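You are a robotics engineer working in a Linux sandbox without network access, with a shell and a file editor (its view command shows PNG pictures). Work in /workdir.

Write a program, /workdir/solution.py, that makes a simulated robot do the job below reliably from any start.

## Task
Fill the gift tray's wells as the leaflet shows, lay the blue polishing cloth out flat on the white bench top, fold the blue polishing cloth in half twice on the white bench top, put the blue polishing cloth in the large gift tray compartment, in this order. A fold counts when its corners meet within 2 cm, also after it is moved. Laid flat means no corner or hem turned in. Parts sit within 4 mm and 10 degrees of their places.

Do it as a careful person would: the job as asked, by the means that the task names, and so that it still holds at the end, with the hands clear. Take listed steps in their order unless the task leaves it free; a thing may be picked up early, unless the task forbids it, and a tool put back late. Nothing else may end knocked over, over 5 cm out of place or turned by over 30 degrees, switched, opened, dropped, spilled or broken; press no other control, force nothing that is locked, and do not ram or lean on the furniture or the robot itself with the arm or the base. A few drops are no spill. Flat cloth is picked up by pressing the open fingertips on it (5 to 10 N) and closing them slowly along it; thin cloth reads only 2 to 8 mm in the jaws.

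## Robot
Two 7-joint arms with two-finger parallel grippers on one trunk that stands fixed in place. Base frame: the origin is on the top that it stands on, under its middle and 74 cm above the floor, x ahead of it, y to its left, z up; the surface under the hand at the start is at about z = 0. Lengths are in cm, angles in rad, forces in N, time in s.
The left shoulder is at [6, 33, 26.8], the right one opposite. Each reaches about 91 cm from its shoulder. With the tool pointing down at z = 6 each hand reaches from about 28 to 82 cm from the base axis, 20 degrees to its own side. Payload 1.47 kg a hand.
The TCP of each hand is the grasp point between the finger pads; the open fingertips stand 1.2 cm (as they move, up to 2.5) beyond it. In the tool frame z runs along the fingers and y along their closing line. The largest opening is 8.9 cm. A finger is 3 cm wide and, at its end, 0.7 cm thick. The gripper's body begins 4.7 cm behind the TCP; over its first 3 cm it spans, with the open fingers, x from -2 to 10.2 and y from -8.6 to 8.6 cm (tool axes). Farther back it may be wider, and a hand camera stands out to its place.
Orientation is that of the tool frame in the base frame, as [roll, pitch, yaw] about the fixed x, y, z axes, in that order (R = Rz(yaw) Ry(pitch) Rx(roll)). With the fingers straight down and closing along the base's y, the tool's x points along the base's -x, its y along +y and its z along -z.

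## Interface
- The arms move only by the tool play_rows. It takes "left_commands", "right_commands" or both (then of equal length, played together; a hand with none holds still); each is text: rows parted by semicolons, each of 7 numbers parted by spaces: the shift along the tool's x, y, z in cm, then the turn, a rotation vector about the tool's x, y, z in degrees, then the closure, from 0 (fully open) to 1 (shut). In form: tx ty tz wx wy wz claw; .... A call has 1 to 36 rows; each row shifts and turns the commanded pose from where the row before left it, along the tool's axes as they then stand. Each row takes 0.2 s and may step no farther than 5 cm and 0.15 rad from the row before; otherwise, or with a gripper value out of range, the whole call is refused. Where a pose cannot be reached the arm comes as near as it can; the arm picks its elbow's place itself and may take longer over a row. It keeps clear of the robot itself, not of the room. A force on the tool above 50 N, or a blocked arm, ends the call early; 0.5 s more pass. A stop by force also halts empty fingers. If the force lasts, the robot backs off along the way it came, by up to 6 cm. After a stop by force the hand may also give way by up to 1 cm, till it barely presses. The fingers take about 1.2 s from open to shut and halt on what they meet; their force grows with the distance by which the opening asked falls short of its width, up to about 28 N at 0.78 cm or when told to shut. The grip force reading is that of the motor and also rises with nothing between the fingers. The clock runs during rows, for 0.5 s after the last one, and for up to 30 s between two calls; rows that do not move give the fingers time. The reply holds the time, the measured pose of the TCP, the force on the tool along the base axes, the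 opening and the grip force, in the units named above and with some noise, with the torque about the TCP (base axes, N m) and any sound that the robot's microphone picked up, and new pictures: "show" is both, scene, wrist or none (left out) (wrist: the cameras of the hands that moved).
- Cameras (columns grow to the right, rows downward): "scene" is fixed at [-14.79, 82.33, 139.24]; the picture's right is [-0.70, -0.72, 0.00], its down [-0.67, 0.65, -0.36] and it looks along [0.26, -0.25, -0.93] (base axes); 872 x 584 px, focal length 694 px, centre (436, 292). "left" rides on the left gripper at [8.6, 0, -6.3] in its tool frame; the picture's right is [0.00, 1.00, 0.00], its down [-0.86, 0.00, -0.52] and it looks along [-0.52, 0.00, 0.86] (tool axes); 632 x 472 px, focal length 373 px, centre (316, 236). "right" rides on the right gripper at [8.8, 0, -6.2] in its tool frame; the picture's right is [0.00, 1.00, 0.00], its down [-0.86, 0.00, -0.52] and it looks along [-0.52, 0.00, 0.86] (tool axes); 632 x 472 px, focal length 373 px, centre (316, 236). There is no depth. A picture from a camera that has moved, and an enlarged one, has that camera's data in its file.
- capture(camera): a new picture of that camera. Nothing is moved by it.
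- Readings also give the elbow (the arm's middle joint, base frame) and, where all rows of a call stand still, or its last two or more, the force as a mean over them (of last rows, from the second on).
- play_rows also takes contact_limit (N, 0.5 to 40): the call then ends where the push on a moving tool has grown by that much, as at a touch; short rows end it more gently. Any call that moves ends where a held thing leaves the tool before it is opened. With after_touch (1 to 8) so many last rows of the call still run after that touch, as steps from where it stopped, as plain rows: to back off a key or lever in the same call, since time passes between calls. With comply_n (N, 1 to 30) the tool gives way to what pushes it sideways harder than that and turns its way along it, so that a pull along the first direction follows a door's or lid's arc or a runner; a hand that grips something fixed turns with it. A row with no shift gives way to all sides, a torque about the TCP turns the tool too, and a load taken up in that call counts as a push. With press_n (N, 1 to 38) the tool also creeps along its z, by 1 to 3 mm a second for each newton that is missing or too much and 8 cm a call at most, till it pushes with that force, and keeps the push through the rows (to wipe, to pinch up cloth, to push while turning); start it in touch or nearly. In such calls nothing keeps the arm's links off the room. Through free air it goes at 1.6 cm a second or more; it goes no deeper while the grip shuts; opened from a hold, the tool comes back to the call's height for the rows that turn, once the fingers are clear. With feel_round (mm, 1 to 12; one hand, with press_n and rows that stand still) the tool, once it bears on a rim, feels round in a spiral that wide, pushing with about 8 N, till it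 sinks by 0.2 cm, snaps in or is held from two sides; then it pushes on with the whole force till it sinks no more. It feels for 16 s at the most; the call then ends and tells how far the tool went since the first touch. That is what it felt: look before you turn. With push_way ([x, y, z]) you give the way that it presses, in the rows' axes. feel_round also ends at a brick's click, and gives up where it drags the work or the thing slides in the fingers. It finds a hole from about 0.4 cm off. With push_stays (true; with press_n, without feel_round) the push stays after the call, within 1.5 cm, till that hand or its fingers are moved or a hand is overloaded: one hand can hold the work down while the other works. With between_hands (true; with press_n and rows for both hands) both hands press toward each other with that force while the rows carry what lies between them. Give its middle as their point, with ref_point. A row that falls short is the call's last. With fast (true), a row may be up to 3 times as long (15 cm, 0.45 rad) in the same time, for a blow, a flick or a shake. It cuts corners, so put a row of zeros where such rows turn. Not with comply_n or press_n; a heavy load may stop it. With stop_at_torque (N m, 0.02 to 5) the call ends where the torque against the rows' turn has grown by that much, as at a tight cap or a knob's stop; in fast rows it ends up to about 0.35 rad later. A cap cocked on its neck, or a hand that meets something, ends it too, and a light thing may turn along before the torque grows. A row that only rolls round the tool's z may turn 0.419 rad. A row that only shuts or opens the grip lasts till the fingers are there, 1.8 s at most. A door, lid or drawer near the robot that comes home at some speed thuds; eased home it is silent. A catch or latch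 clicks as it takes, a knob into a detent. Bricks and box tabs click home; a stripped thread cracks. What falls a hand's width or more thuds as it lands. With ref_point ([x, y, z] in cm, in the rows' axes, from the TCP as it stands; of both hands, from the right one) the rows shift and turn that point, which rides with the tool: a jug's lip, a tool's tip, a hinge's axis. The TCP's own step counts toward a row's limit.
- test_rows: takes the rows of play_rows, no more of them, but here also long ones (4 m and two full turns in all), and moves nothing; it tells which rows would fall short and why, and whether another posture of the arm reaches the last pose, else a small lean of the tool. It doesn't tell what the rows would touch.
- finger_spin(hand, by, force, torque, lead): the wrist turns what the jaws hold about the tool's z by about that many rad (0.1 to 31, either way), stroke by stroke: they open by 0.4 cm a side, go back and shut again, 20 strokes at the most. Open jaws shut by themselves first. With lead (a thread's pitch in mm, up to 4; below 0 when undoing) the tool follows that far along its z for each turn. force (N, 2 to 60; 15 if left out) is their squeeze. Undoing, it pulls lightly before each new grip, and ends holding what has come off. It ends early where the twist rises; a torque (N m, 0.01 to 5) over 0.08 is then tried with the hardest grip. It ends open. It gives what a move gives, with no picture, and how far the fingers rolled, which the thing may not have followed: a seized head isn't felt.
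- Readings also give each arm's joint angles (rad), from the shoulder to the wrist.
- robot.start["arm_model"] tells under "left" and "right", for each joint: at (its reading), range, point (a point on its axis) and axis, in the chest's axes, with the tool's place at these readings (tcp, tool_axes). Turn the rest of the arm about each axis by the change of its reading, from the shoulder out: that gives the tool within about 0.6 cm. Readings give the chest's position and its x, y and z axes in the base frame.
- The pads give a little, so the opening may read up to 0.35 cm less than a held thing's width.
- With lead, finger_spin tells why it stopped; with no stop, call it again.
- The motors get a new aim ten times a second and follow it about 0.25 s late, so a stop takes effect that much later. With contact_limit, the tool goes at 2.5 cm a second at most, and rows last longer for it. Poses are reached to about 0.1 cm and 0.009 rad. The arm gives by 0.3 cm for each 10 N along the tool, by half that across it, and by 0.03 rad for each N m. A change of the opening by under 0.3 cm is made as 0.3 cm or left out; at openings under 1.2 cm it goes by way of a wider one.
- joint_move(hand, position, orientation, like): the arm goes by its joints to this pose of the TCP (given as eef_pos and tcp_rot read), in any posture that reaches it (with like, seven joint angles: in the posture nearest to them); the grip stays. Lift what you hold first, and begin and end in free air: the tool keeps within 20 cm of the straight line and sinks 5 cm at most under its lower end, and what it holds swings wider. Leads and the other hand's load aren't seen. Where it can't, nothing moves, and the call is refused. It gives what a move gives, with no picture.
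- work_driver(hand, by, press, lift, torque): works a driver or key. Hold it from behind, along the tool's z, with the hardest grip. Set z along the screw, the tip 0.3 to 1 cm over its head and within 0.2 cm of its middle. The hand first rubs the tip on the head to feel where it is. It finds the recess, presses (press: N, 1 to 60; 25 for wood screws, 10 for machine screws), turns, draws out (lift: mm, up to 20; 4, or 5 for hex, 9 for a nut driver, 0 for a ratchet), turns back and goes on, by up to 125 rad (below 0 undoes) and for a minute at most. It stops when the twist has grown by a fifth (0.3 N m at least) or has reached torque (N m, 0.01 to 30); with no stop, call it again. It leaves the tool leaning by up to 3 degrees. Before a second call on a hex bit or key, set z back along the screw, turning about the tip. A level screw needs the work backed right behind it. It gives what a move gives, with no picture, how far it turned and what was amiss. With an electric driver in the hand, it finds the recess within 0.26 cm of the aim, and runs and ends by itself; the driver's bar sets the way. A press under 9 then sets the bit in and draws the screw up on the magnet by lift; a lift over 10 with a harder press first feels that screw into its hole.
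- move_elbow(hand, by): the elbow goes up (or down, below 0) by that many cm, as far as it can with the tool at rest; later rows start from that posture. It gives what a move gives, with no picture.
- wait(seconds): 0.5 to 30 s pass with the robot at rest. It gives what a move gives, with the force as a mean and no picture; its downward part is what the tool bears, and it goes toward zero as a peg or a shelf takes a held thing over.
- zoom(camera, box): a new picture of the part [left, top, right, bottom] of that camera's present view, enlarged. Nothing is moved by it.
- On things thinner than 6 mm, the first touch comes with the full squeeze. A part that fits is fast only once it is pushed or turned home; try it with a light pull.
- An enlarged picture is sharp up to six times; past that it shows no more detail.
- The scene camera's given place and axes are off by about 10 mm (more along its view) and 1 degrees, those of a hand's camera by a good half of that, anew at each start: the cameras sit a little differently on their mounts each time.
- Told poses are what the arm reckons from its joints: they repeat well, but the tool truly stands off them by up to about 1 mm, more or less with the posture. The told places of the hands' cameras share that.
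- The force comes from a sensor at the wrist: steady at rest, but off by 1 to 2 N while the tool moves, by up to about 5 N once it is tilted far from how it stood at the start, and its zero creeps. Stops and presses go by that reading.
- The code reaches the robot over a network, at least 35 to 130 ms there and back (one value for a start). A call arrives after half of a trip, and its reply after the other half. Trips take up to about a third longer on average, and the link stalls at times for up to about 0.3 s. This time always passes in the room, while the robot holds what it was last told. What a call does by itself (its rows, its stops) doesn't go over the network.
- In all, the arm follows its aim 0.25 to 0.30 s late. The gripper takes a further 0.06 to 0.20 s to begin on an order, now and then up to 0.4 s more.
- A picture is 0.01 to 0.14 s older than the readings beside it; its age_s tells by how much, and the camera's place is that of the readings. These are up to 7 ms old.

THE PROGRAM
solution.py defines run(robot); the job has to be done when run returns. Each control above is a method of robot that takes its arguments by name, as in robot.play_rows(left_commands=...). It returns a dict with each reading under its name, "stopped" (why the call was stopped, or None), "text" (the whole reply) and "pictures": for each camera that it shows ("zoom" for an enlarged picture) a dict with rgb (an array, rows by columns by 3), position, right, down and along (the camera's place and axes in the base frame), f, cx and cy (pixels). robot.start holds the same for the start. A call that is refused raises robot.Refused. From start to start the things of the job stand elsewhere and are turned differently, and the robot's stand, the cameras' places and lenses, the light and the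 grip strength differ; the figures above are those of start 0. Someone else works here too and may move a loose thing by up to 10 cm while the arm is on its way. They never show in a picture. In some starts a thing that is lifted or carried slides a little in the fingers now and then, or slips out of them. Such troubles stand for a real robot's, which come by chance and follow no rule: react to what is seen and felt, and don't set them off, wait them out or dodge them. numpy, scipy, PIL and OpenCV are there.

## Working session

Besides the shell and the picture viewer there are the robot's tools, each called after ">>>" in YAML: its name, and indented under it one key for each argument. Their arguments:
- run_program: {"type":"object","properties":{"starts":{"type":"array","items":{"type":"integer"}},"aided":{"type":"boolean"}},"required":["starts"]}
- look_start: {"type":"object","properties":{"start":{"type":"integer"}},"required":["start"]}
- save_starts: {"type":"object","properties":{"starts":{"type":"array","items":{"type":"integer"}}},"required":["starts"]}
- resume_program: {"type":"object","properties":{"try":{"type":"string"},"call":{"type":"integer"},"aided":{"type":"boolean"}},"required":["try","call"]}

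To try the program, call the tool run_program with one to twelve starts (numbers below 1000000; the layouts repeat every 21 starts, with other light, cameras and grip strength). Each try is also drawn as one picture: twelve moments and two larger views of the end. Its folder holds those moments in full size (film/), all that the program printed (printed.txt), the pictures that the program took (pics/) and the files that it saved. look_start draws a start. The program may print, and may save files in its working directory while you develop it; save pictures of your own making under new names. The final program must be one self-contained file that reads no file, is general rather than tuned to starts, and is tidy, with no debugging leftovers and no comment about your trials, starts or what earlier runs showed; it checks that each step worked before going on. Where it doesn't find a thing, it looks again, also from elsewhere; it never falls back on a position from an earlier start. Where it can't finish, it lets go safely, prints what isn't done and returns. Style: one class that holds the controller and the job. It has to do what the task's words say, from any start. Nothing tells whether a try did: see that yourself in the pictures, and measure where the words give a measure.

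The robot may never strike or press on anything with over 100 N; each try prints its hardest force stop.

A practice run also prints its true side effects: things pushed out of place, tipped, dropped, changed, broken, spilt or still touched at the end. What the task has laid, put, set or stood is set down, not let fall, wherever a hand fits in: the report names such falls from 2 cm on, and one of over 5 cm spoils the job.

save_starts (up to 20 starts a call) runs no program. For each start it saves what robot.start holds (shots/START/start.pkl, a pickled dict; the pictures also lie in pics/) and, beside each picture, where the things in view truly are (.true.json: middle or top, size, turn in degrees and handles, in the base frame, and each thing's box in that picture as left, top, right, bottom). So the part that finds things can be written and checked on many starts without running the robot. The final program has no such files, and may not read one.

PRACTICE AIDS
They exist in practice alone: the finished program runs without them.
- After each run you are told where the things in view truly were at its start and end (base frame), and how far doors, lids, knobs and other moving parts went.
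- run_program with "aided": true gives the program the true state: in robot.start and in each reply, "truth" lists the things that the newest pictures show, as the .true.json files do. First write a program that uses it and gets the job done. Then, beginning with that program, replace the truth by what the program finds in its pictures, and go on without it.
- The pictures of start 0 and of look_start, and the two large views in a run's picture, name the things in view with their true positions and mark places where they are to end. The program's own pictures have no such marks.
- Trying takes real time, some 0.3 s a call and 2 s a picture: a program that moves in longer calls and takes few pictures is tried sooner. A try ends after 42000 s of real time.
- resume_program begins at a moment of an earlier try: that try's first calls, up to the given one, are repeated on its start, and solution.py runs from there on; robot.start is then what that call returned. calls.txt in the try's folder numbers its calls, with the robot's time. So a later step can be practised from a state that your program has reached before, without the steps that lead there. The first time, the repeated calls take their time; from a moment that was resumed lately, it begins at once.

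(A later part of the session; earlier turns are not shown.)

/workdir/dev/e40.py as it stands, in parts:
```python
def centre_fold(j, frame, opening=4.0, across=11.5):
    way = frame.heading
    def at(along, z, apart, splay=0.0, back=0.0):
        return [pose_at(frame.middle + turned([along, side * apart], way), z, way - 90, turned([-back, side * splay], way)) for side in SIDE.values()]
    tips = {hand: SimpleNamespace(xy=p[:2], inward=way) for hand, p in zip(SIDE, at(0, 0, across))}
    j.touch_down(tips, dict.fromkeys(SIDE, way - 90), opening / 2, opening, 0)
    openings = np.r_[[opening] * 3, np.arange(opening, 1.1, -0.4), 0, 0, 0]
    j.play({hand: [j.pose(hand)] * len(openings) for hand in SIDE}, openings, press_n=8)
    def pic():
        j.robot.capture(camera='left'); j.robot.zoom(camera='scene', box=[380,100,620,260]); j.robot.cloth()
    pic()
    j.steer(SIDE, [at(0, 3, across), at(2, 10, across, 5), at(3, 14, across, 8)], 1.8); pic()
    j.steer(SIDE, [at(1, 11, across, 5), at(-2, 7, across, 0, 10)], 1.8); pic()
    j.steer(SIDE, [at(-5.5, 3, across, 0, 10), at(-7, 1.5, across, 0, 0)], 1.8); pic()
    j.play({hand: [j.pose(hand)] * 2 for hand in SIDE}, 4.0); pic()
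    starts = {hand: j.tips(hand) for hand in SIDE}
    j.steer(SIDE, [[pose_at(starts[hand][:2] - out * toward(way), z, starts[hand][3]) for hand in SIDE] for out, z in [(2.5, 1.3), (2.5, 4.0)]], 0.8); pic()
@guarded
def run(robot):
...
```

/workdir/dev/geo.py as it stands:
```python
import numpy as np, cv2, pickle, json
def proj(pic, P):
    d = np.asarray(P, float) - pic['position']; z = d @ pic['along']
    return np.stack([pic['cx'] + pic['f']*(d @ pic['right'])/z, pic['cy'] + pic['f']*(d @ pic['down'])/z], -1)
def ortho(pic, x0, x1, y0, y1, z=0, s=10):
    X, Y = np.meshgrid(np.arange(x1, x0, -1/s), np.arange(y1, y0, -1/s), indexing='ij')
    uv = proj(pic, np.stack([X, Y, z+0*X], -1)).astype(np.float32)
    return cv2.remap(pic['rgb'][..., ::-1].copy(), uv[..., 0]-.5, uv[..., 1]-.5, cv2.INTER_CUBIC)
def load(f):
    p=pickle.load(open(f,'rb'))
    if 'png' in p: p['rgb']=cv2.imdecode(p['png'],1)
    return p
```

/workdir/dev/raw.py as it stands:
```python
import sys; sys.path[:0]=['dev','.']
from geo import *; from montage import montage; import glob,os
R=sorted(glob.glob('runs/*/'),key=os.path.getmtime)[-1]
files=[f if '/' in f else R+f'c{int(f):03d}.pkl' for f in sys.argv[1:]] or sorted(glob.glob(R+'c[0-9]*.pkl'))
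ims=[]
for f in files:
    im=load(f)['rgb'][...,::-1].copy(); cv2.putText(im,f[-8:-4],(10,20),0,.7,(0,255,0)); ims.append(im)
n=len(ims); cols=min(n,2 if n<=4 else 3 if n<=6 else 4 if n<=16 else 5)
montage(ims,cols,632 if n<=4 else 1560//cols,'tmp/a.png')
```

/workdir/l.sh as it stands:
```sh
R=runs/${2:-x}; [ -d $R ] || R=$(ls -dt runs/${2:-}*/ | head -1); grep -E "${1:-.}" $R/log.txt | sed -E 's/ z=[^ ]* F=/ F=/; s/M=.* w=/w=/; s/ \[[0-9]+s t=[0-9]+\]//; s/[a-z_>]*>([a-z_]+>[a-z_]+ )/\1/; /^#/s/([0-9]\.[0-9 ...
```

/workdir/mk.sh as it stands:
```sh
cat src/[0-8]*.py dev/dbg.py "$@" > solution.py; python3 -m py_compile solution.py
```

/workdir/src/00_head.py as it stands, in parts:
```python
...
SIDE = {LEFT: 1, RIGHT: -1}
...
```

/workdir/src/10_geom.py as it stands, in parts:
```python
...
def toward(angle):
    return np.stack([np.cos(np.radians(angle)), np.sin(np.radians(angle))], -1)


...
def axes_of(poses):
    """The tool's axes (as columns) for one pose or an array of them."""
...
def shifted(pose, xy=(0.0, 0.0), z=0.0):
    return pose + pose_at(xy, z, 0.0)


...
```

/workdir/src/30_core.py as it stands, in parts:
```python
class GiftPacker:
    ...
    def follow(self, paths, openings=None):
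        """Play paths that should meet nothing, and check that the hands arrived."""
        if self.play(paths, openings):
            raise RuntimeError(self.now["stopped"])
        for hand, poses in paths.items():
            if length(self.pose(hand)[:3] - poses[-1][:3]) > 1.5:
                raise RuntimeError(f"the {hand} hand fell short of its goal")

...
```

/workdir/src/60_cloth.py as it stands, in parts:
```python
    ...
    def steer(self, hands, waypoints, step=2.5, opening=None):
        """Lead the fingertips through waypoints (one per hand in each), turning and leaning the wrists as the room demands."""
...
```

View /workdir/tmp/a.png

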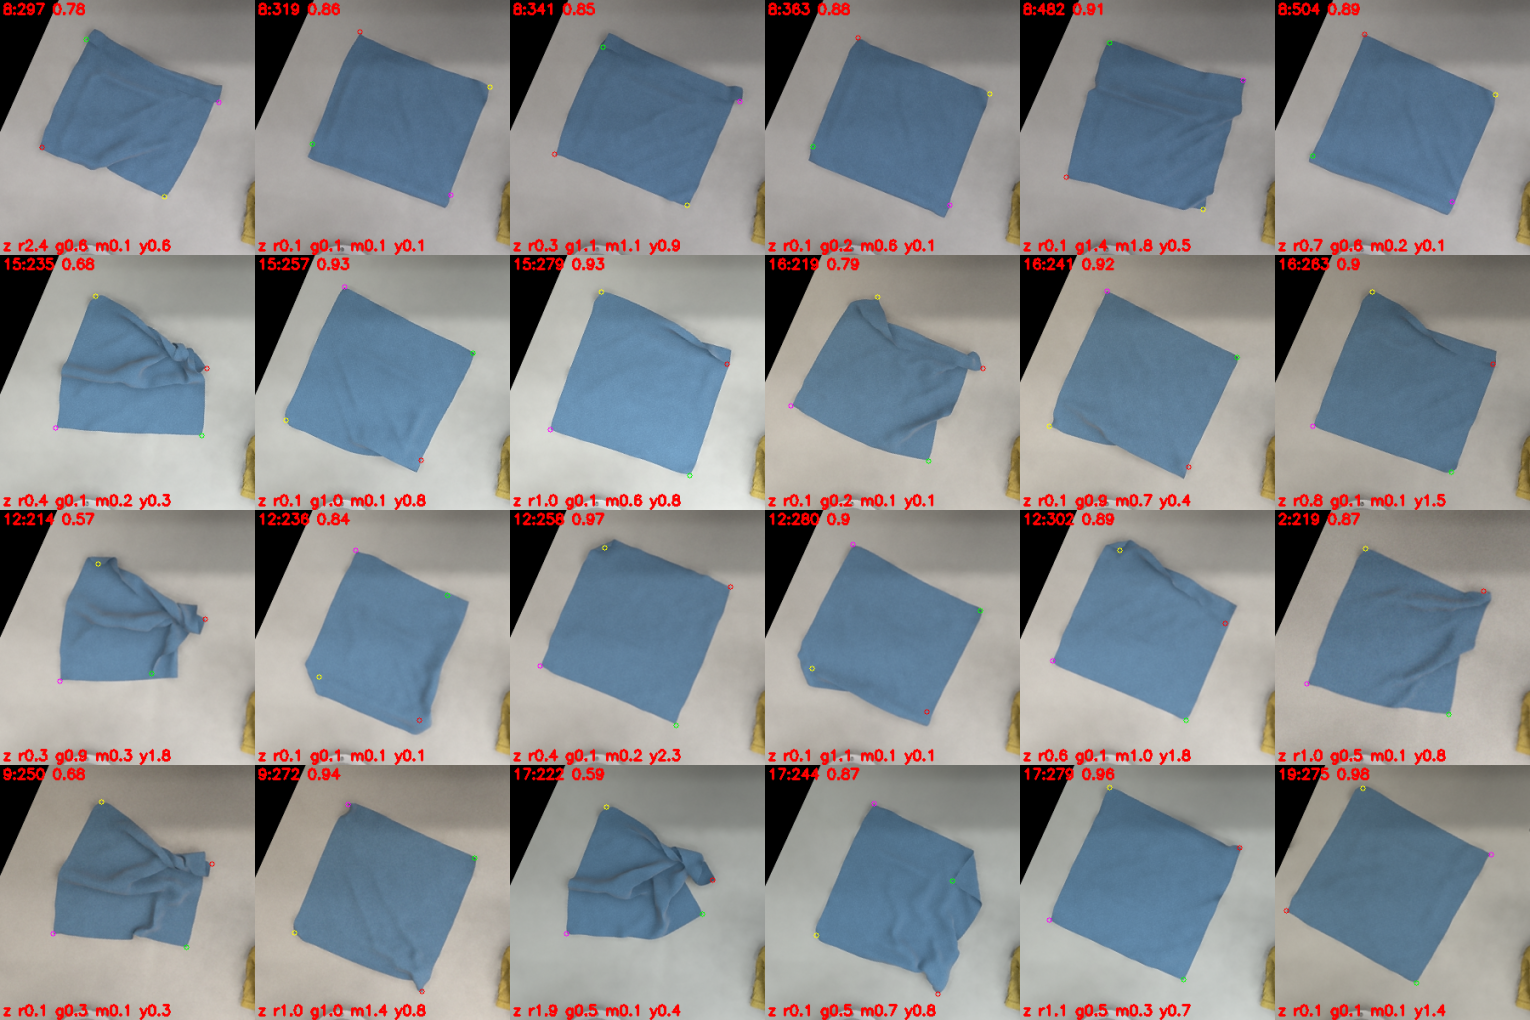

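```bash
cd /workdir && grep -l getmtime dev/*.py; sed -i 's/,key=os.path.getmtime//' dev/*.py; sed -i 's/ls -dt/ls -dr/' l.sh; cat src/60_cloth.py | grep -n "def lay_by_hem"; python3 dev/raw.py 13 14 16 17 19 20 22 23 25 26 29 35
```

```text
dev/crop.py
dev/o.py
dev/raw.py
161:    def lay_by_hem(self, hanging=(-90, -90), landing=(-45, -135)):
```

View /workdir/tmp/a.png

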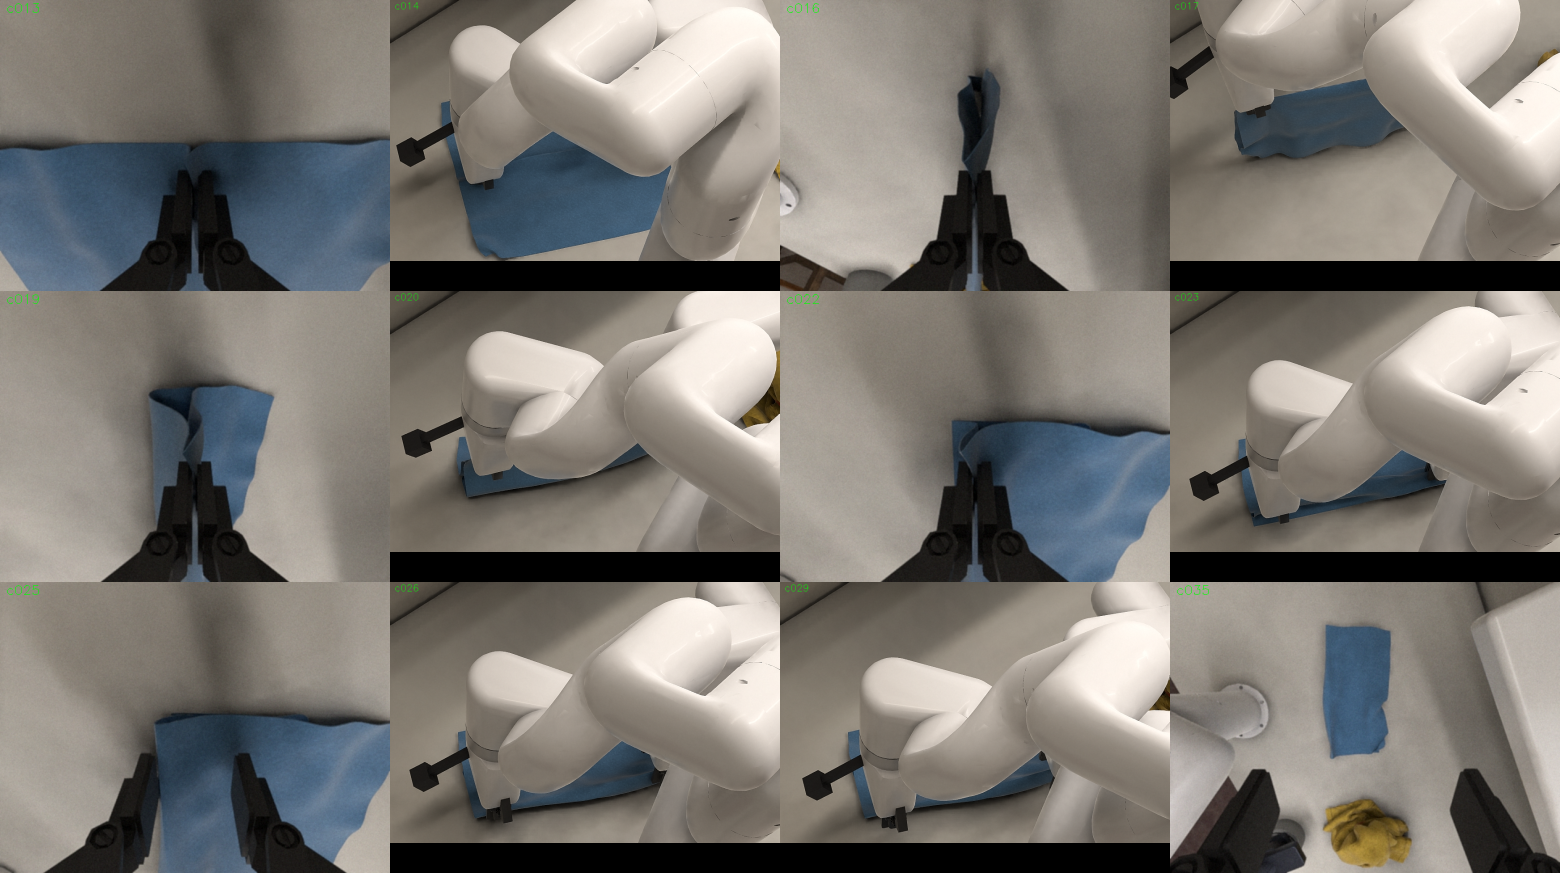

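```bash
cd /workdir && python3 - <<'E'
s=open('dev/e40.py').read()
a=s.index("    j.steer(SIDE, [at(0, 3"); b=s.index("@guarded")
s=s[:a]+'''    j.steer(SIDE, [at(0, 3, across), at(4, 10, across, 5), at(7, 14.5, across, 8, 5)], 1.8); pic()
    j.steer(SIDE, [at(6, 13, across, 8, 5), at(2, 11, across, 5, 10), at(-3, 7.5, across, 0, 20)], 1.5); pic()
    j.steer(SIDE, [at(-7, 3.5, across, 0, 30), at(-9.5, 1.2, across, 0, 35)], 1.5); pic()
    poses = {h: j.pose(h) for h in SIDE}; paths = {}
    for h, pose in poses.items():
        ac = axes_of(pose)[:, 1]; freed = pose + np.r_[0.9 * np.sign(ac[2]) * ac, 0, 0, 0]
        paths[h] = [pose, (pose+freed)/2, freed, freed, freed, *np.linspace(freed, shifted(freed, -3.2*toward(way), 1), 6), *np.linspace(shifted(freed, -3.2*toward(way), 1), shifted(freed, -4*toward(way), 5), 4)]
    j.follow(paths, 1.8); pic()
'''+s[b:]
open('dev/e40.py','w').write(s)
E
sh mk.sh dev/state.py dev/e40.py
```

```text
(no output)
```

>>> resume_program:
  try: "065_start2"
  call: 283
  aided: true

```text
start 2: the program ran to its end; ended at 499 s after 35 calls; force stops 0; side effects: none; picture: runs/080_start2/film.png
truly, at the start (base frame, cm): gift tray middle [16.7, 78.7, 1.1], turned -90.0 degrees; napkin ring middle [36.5, 51.2, 1.4], turned -115.0 degrees; thimble middle [41.9, 33.0, 1.4], turned -81.0 degrees; napkin ring middle [31.8, 61.0, 1.4], turned -109.0 degrees; pill pot middle [33.7, 41.7, 1.6], turned -77.0 degrees; polish phial middle [24.8, 63.9, 2.6], turned -66.0 degrees; brooch mount middle [17.0, 93.6, 1.3], turned -89.0 degrees; blue polishing cloth middle [19.5, 44.7, 1.6], its own corners [[13.6, 49.4, 0.1], [9.6, 43.4, 1.0], [29.2, 41.0, 0.1], [22.7, 53.4, 0.1]], 26% lying open; white bench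 top top [29.6, 19.2, 0.0], turned -90.0 degrees; large gift tray compartment top [10.5, 78.7, 0.4], turned -90.0 degrees; yellow t-shirt middle [19.9, -7.1, 3.2], its own corners (two of the hem, then the upper outer ends) [[12.0, -7.5, 0.1], [19.2, -6.7, 0.1], [24.8, -16.9, 0.1], [14.4, 0.6, 0.1]], the middle of its top edge [28.3, -9.3, 0.5], 20% lying open
truly, at the end (base frame, cm): gift tray middle [16.7, 78.7, 1.1], turned -90.0 degrees; napkin ring middle [23.3, 72.2, 1.9], turned -145.0 degrees; thimble middle [23.3, 78.7, 1.9], turned -96.0 degrees; napkin ring middle [23.3, 85.1, 1.9], turned -123.0 degrees; pill pot middle [29.4, 85.2, 2.1], turned -123.0 degrees; polish phial middle [29.4, 78.6, 3.1], turned -66.0 degrees; brooch mount middle [29.4, 72.3, 1.8], turned -90.0 degrees; blue polishing cloth middle [30.8, 26.2, 0.3], its own corners [[30.7, 10.2, 0.4], [31.2, 11.9, 0.4], [42.6, 36.4, 1.1], [41.3, 35.8, 0.9]], 50% lying open; white bench top top [29.6, 19.2, 0.0], turned -90.0 degrees; large gift tray compartment top [10.5, 78.7, 0.4], turned -90.0 degrees; yellow t-shirt middle [19.9, -7.1, 3.2], its own corners (two of the hem, then the upper outer ends) [[12.0, -7.5, 0.1], [19.2, -6.7, 0.1], [24.8, -16.9, 0.1], [14.4, 0.6, 0.1]], the middle of its top edge [28.3, -9.3, 0.5], 20% lying open; leaflet middle [51.7, 72.5, 13.3], turned -93.0 degrees
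```

```bash
cd /workdir; sh l.sh 'CLOTH|FRAME|!!|FAIL'; python3 dev/raw.py
```

```text
CLOTH [[15.2, 17.1, 0.1], [41.3, 7.1, 0.1], [53.0, 31.6, 0.3], [27.4, 42.7, 0.4]] open 0.98 top 0.9
FRAME area 1.02 mid [34.23 24.9 ] h -24 sides [29. 28.96 28.79 28.44] skew 0.1 stray 1.7 blunt [0.85 1.66 0.44 1.27]
CLOTH [[16.7, 16.6, 0.1], [39.7, 7.9, 0.1], [51.9, 32.4, 0.3], [29.1, 42.3, 0.3]] open 0.87 top 1.8
CLOTH [[34.6, 8.8, 1.3], [35.2, 10.4, 1.7], [47.5, 34.0, 1.7], [46.0, 32.9, 1.9]] open 0.08 top 16.0
CLOTH [[33.1, 9.2, 0.4], [33.8, 10.8, 0.3], [45.3, 35.2, 0.5], [43.7, 34.4, 0.5]] open 0.35 top 9.1
CLOTH [[30.7, 10.2, 0.4], [31.2, 12.0, 0.4], [42.7, 36.4, 1.1], [41.3, 35.8, 0.9]] open 0.46 top 2.9
CLOTH [[30.7, 10.2, 0.4], [31.2, 11.9, 0.4], [42.6, 36.4, 1.1], [41.3, 35.8, 0.9]] open 0.5 top 1.4
CLOTH [[30.7, 10.2, 0.4], [31.2, 11.9, 0.4], [42.6, 36.4, 1.1], [41.3, 35.8, 0.9]] open 0.5 top 1.4
FRAME area 0.52 mid [30.52 26.5 ] h -114 sides [14.43 29.16 14.21 29.1 ] skew 0.8 stray 0.7 blunt [0.55 0.36 0.2 0.75]
```

View /workdir/tmp/a.png

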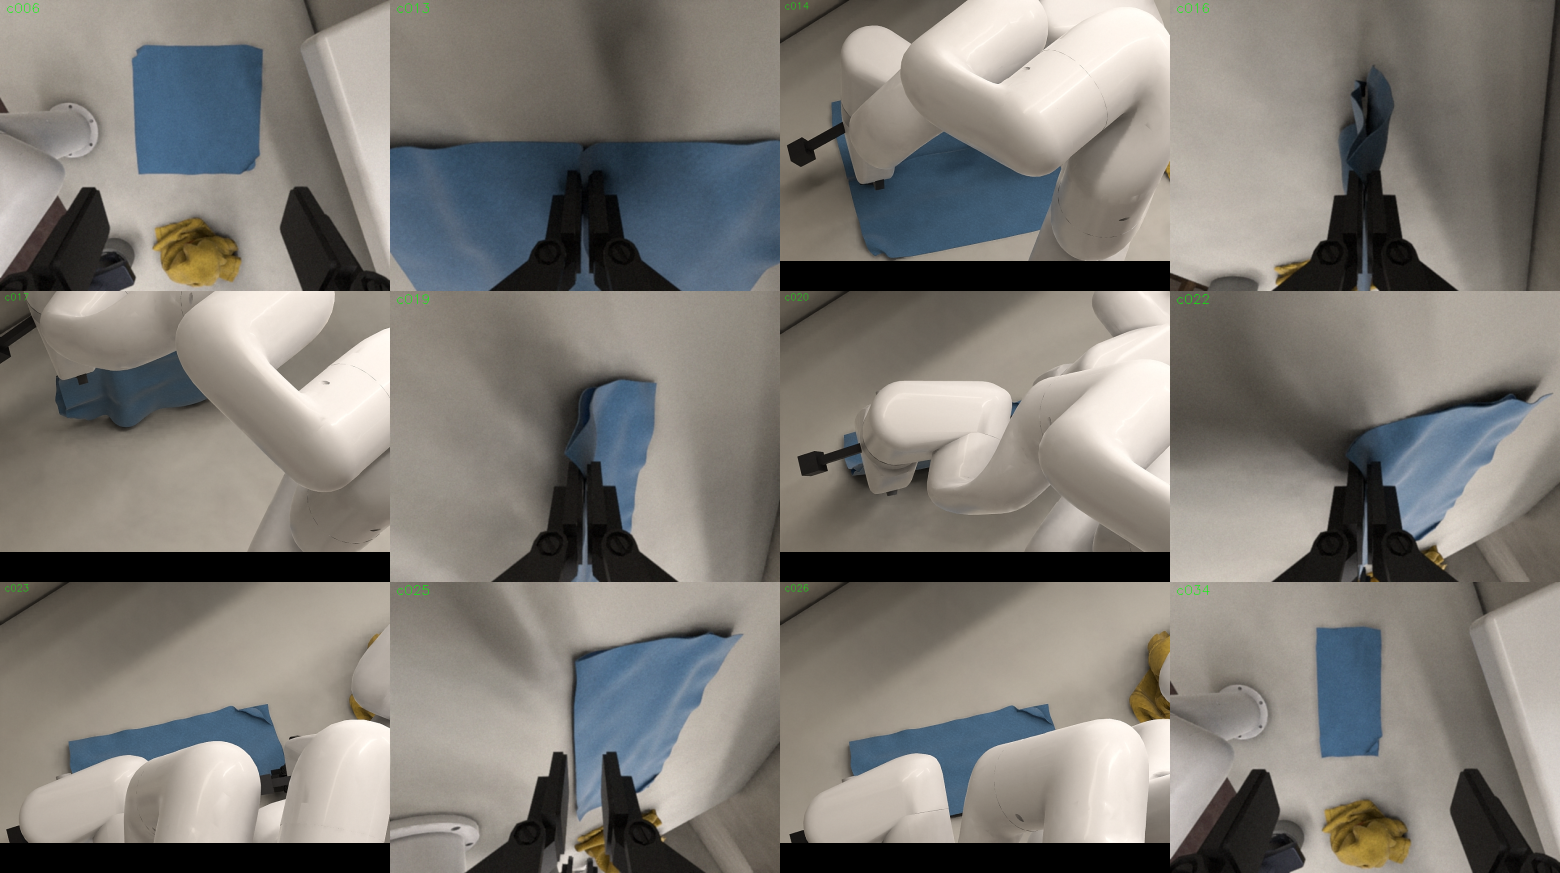

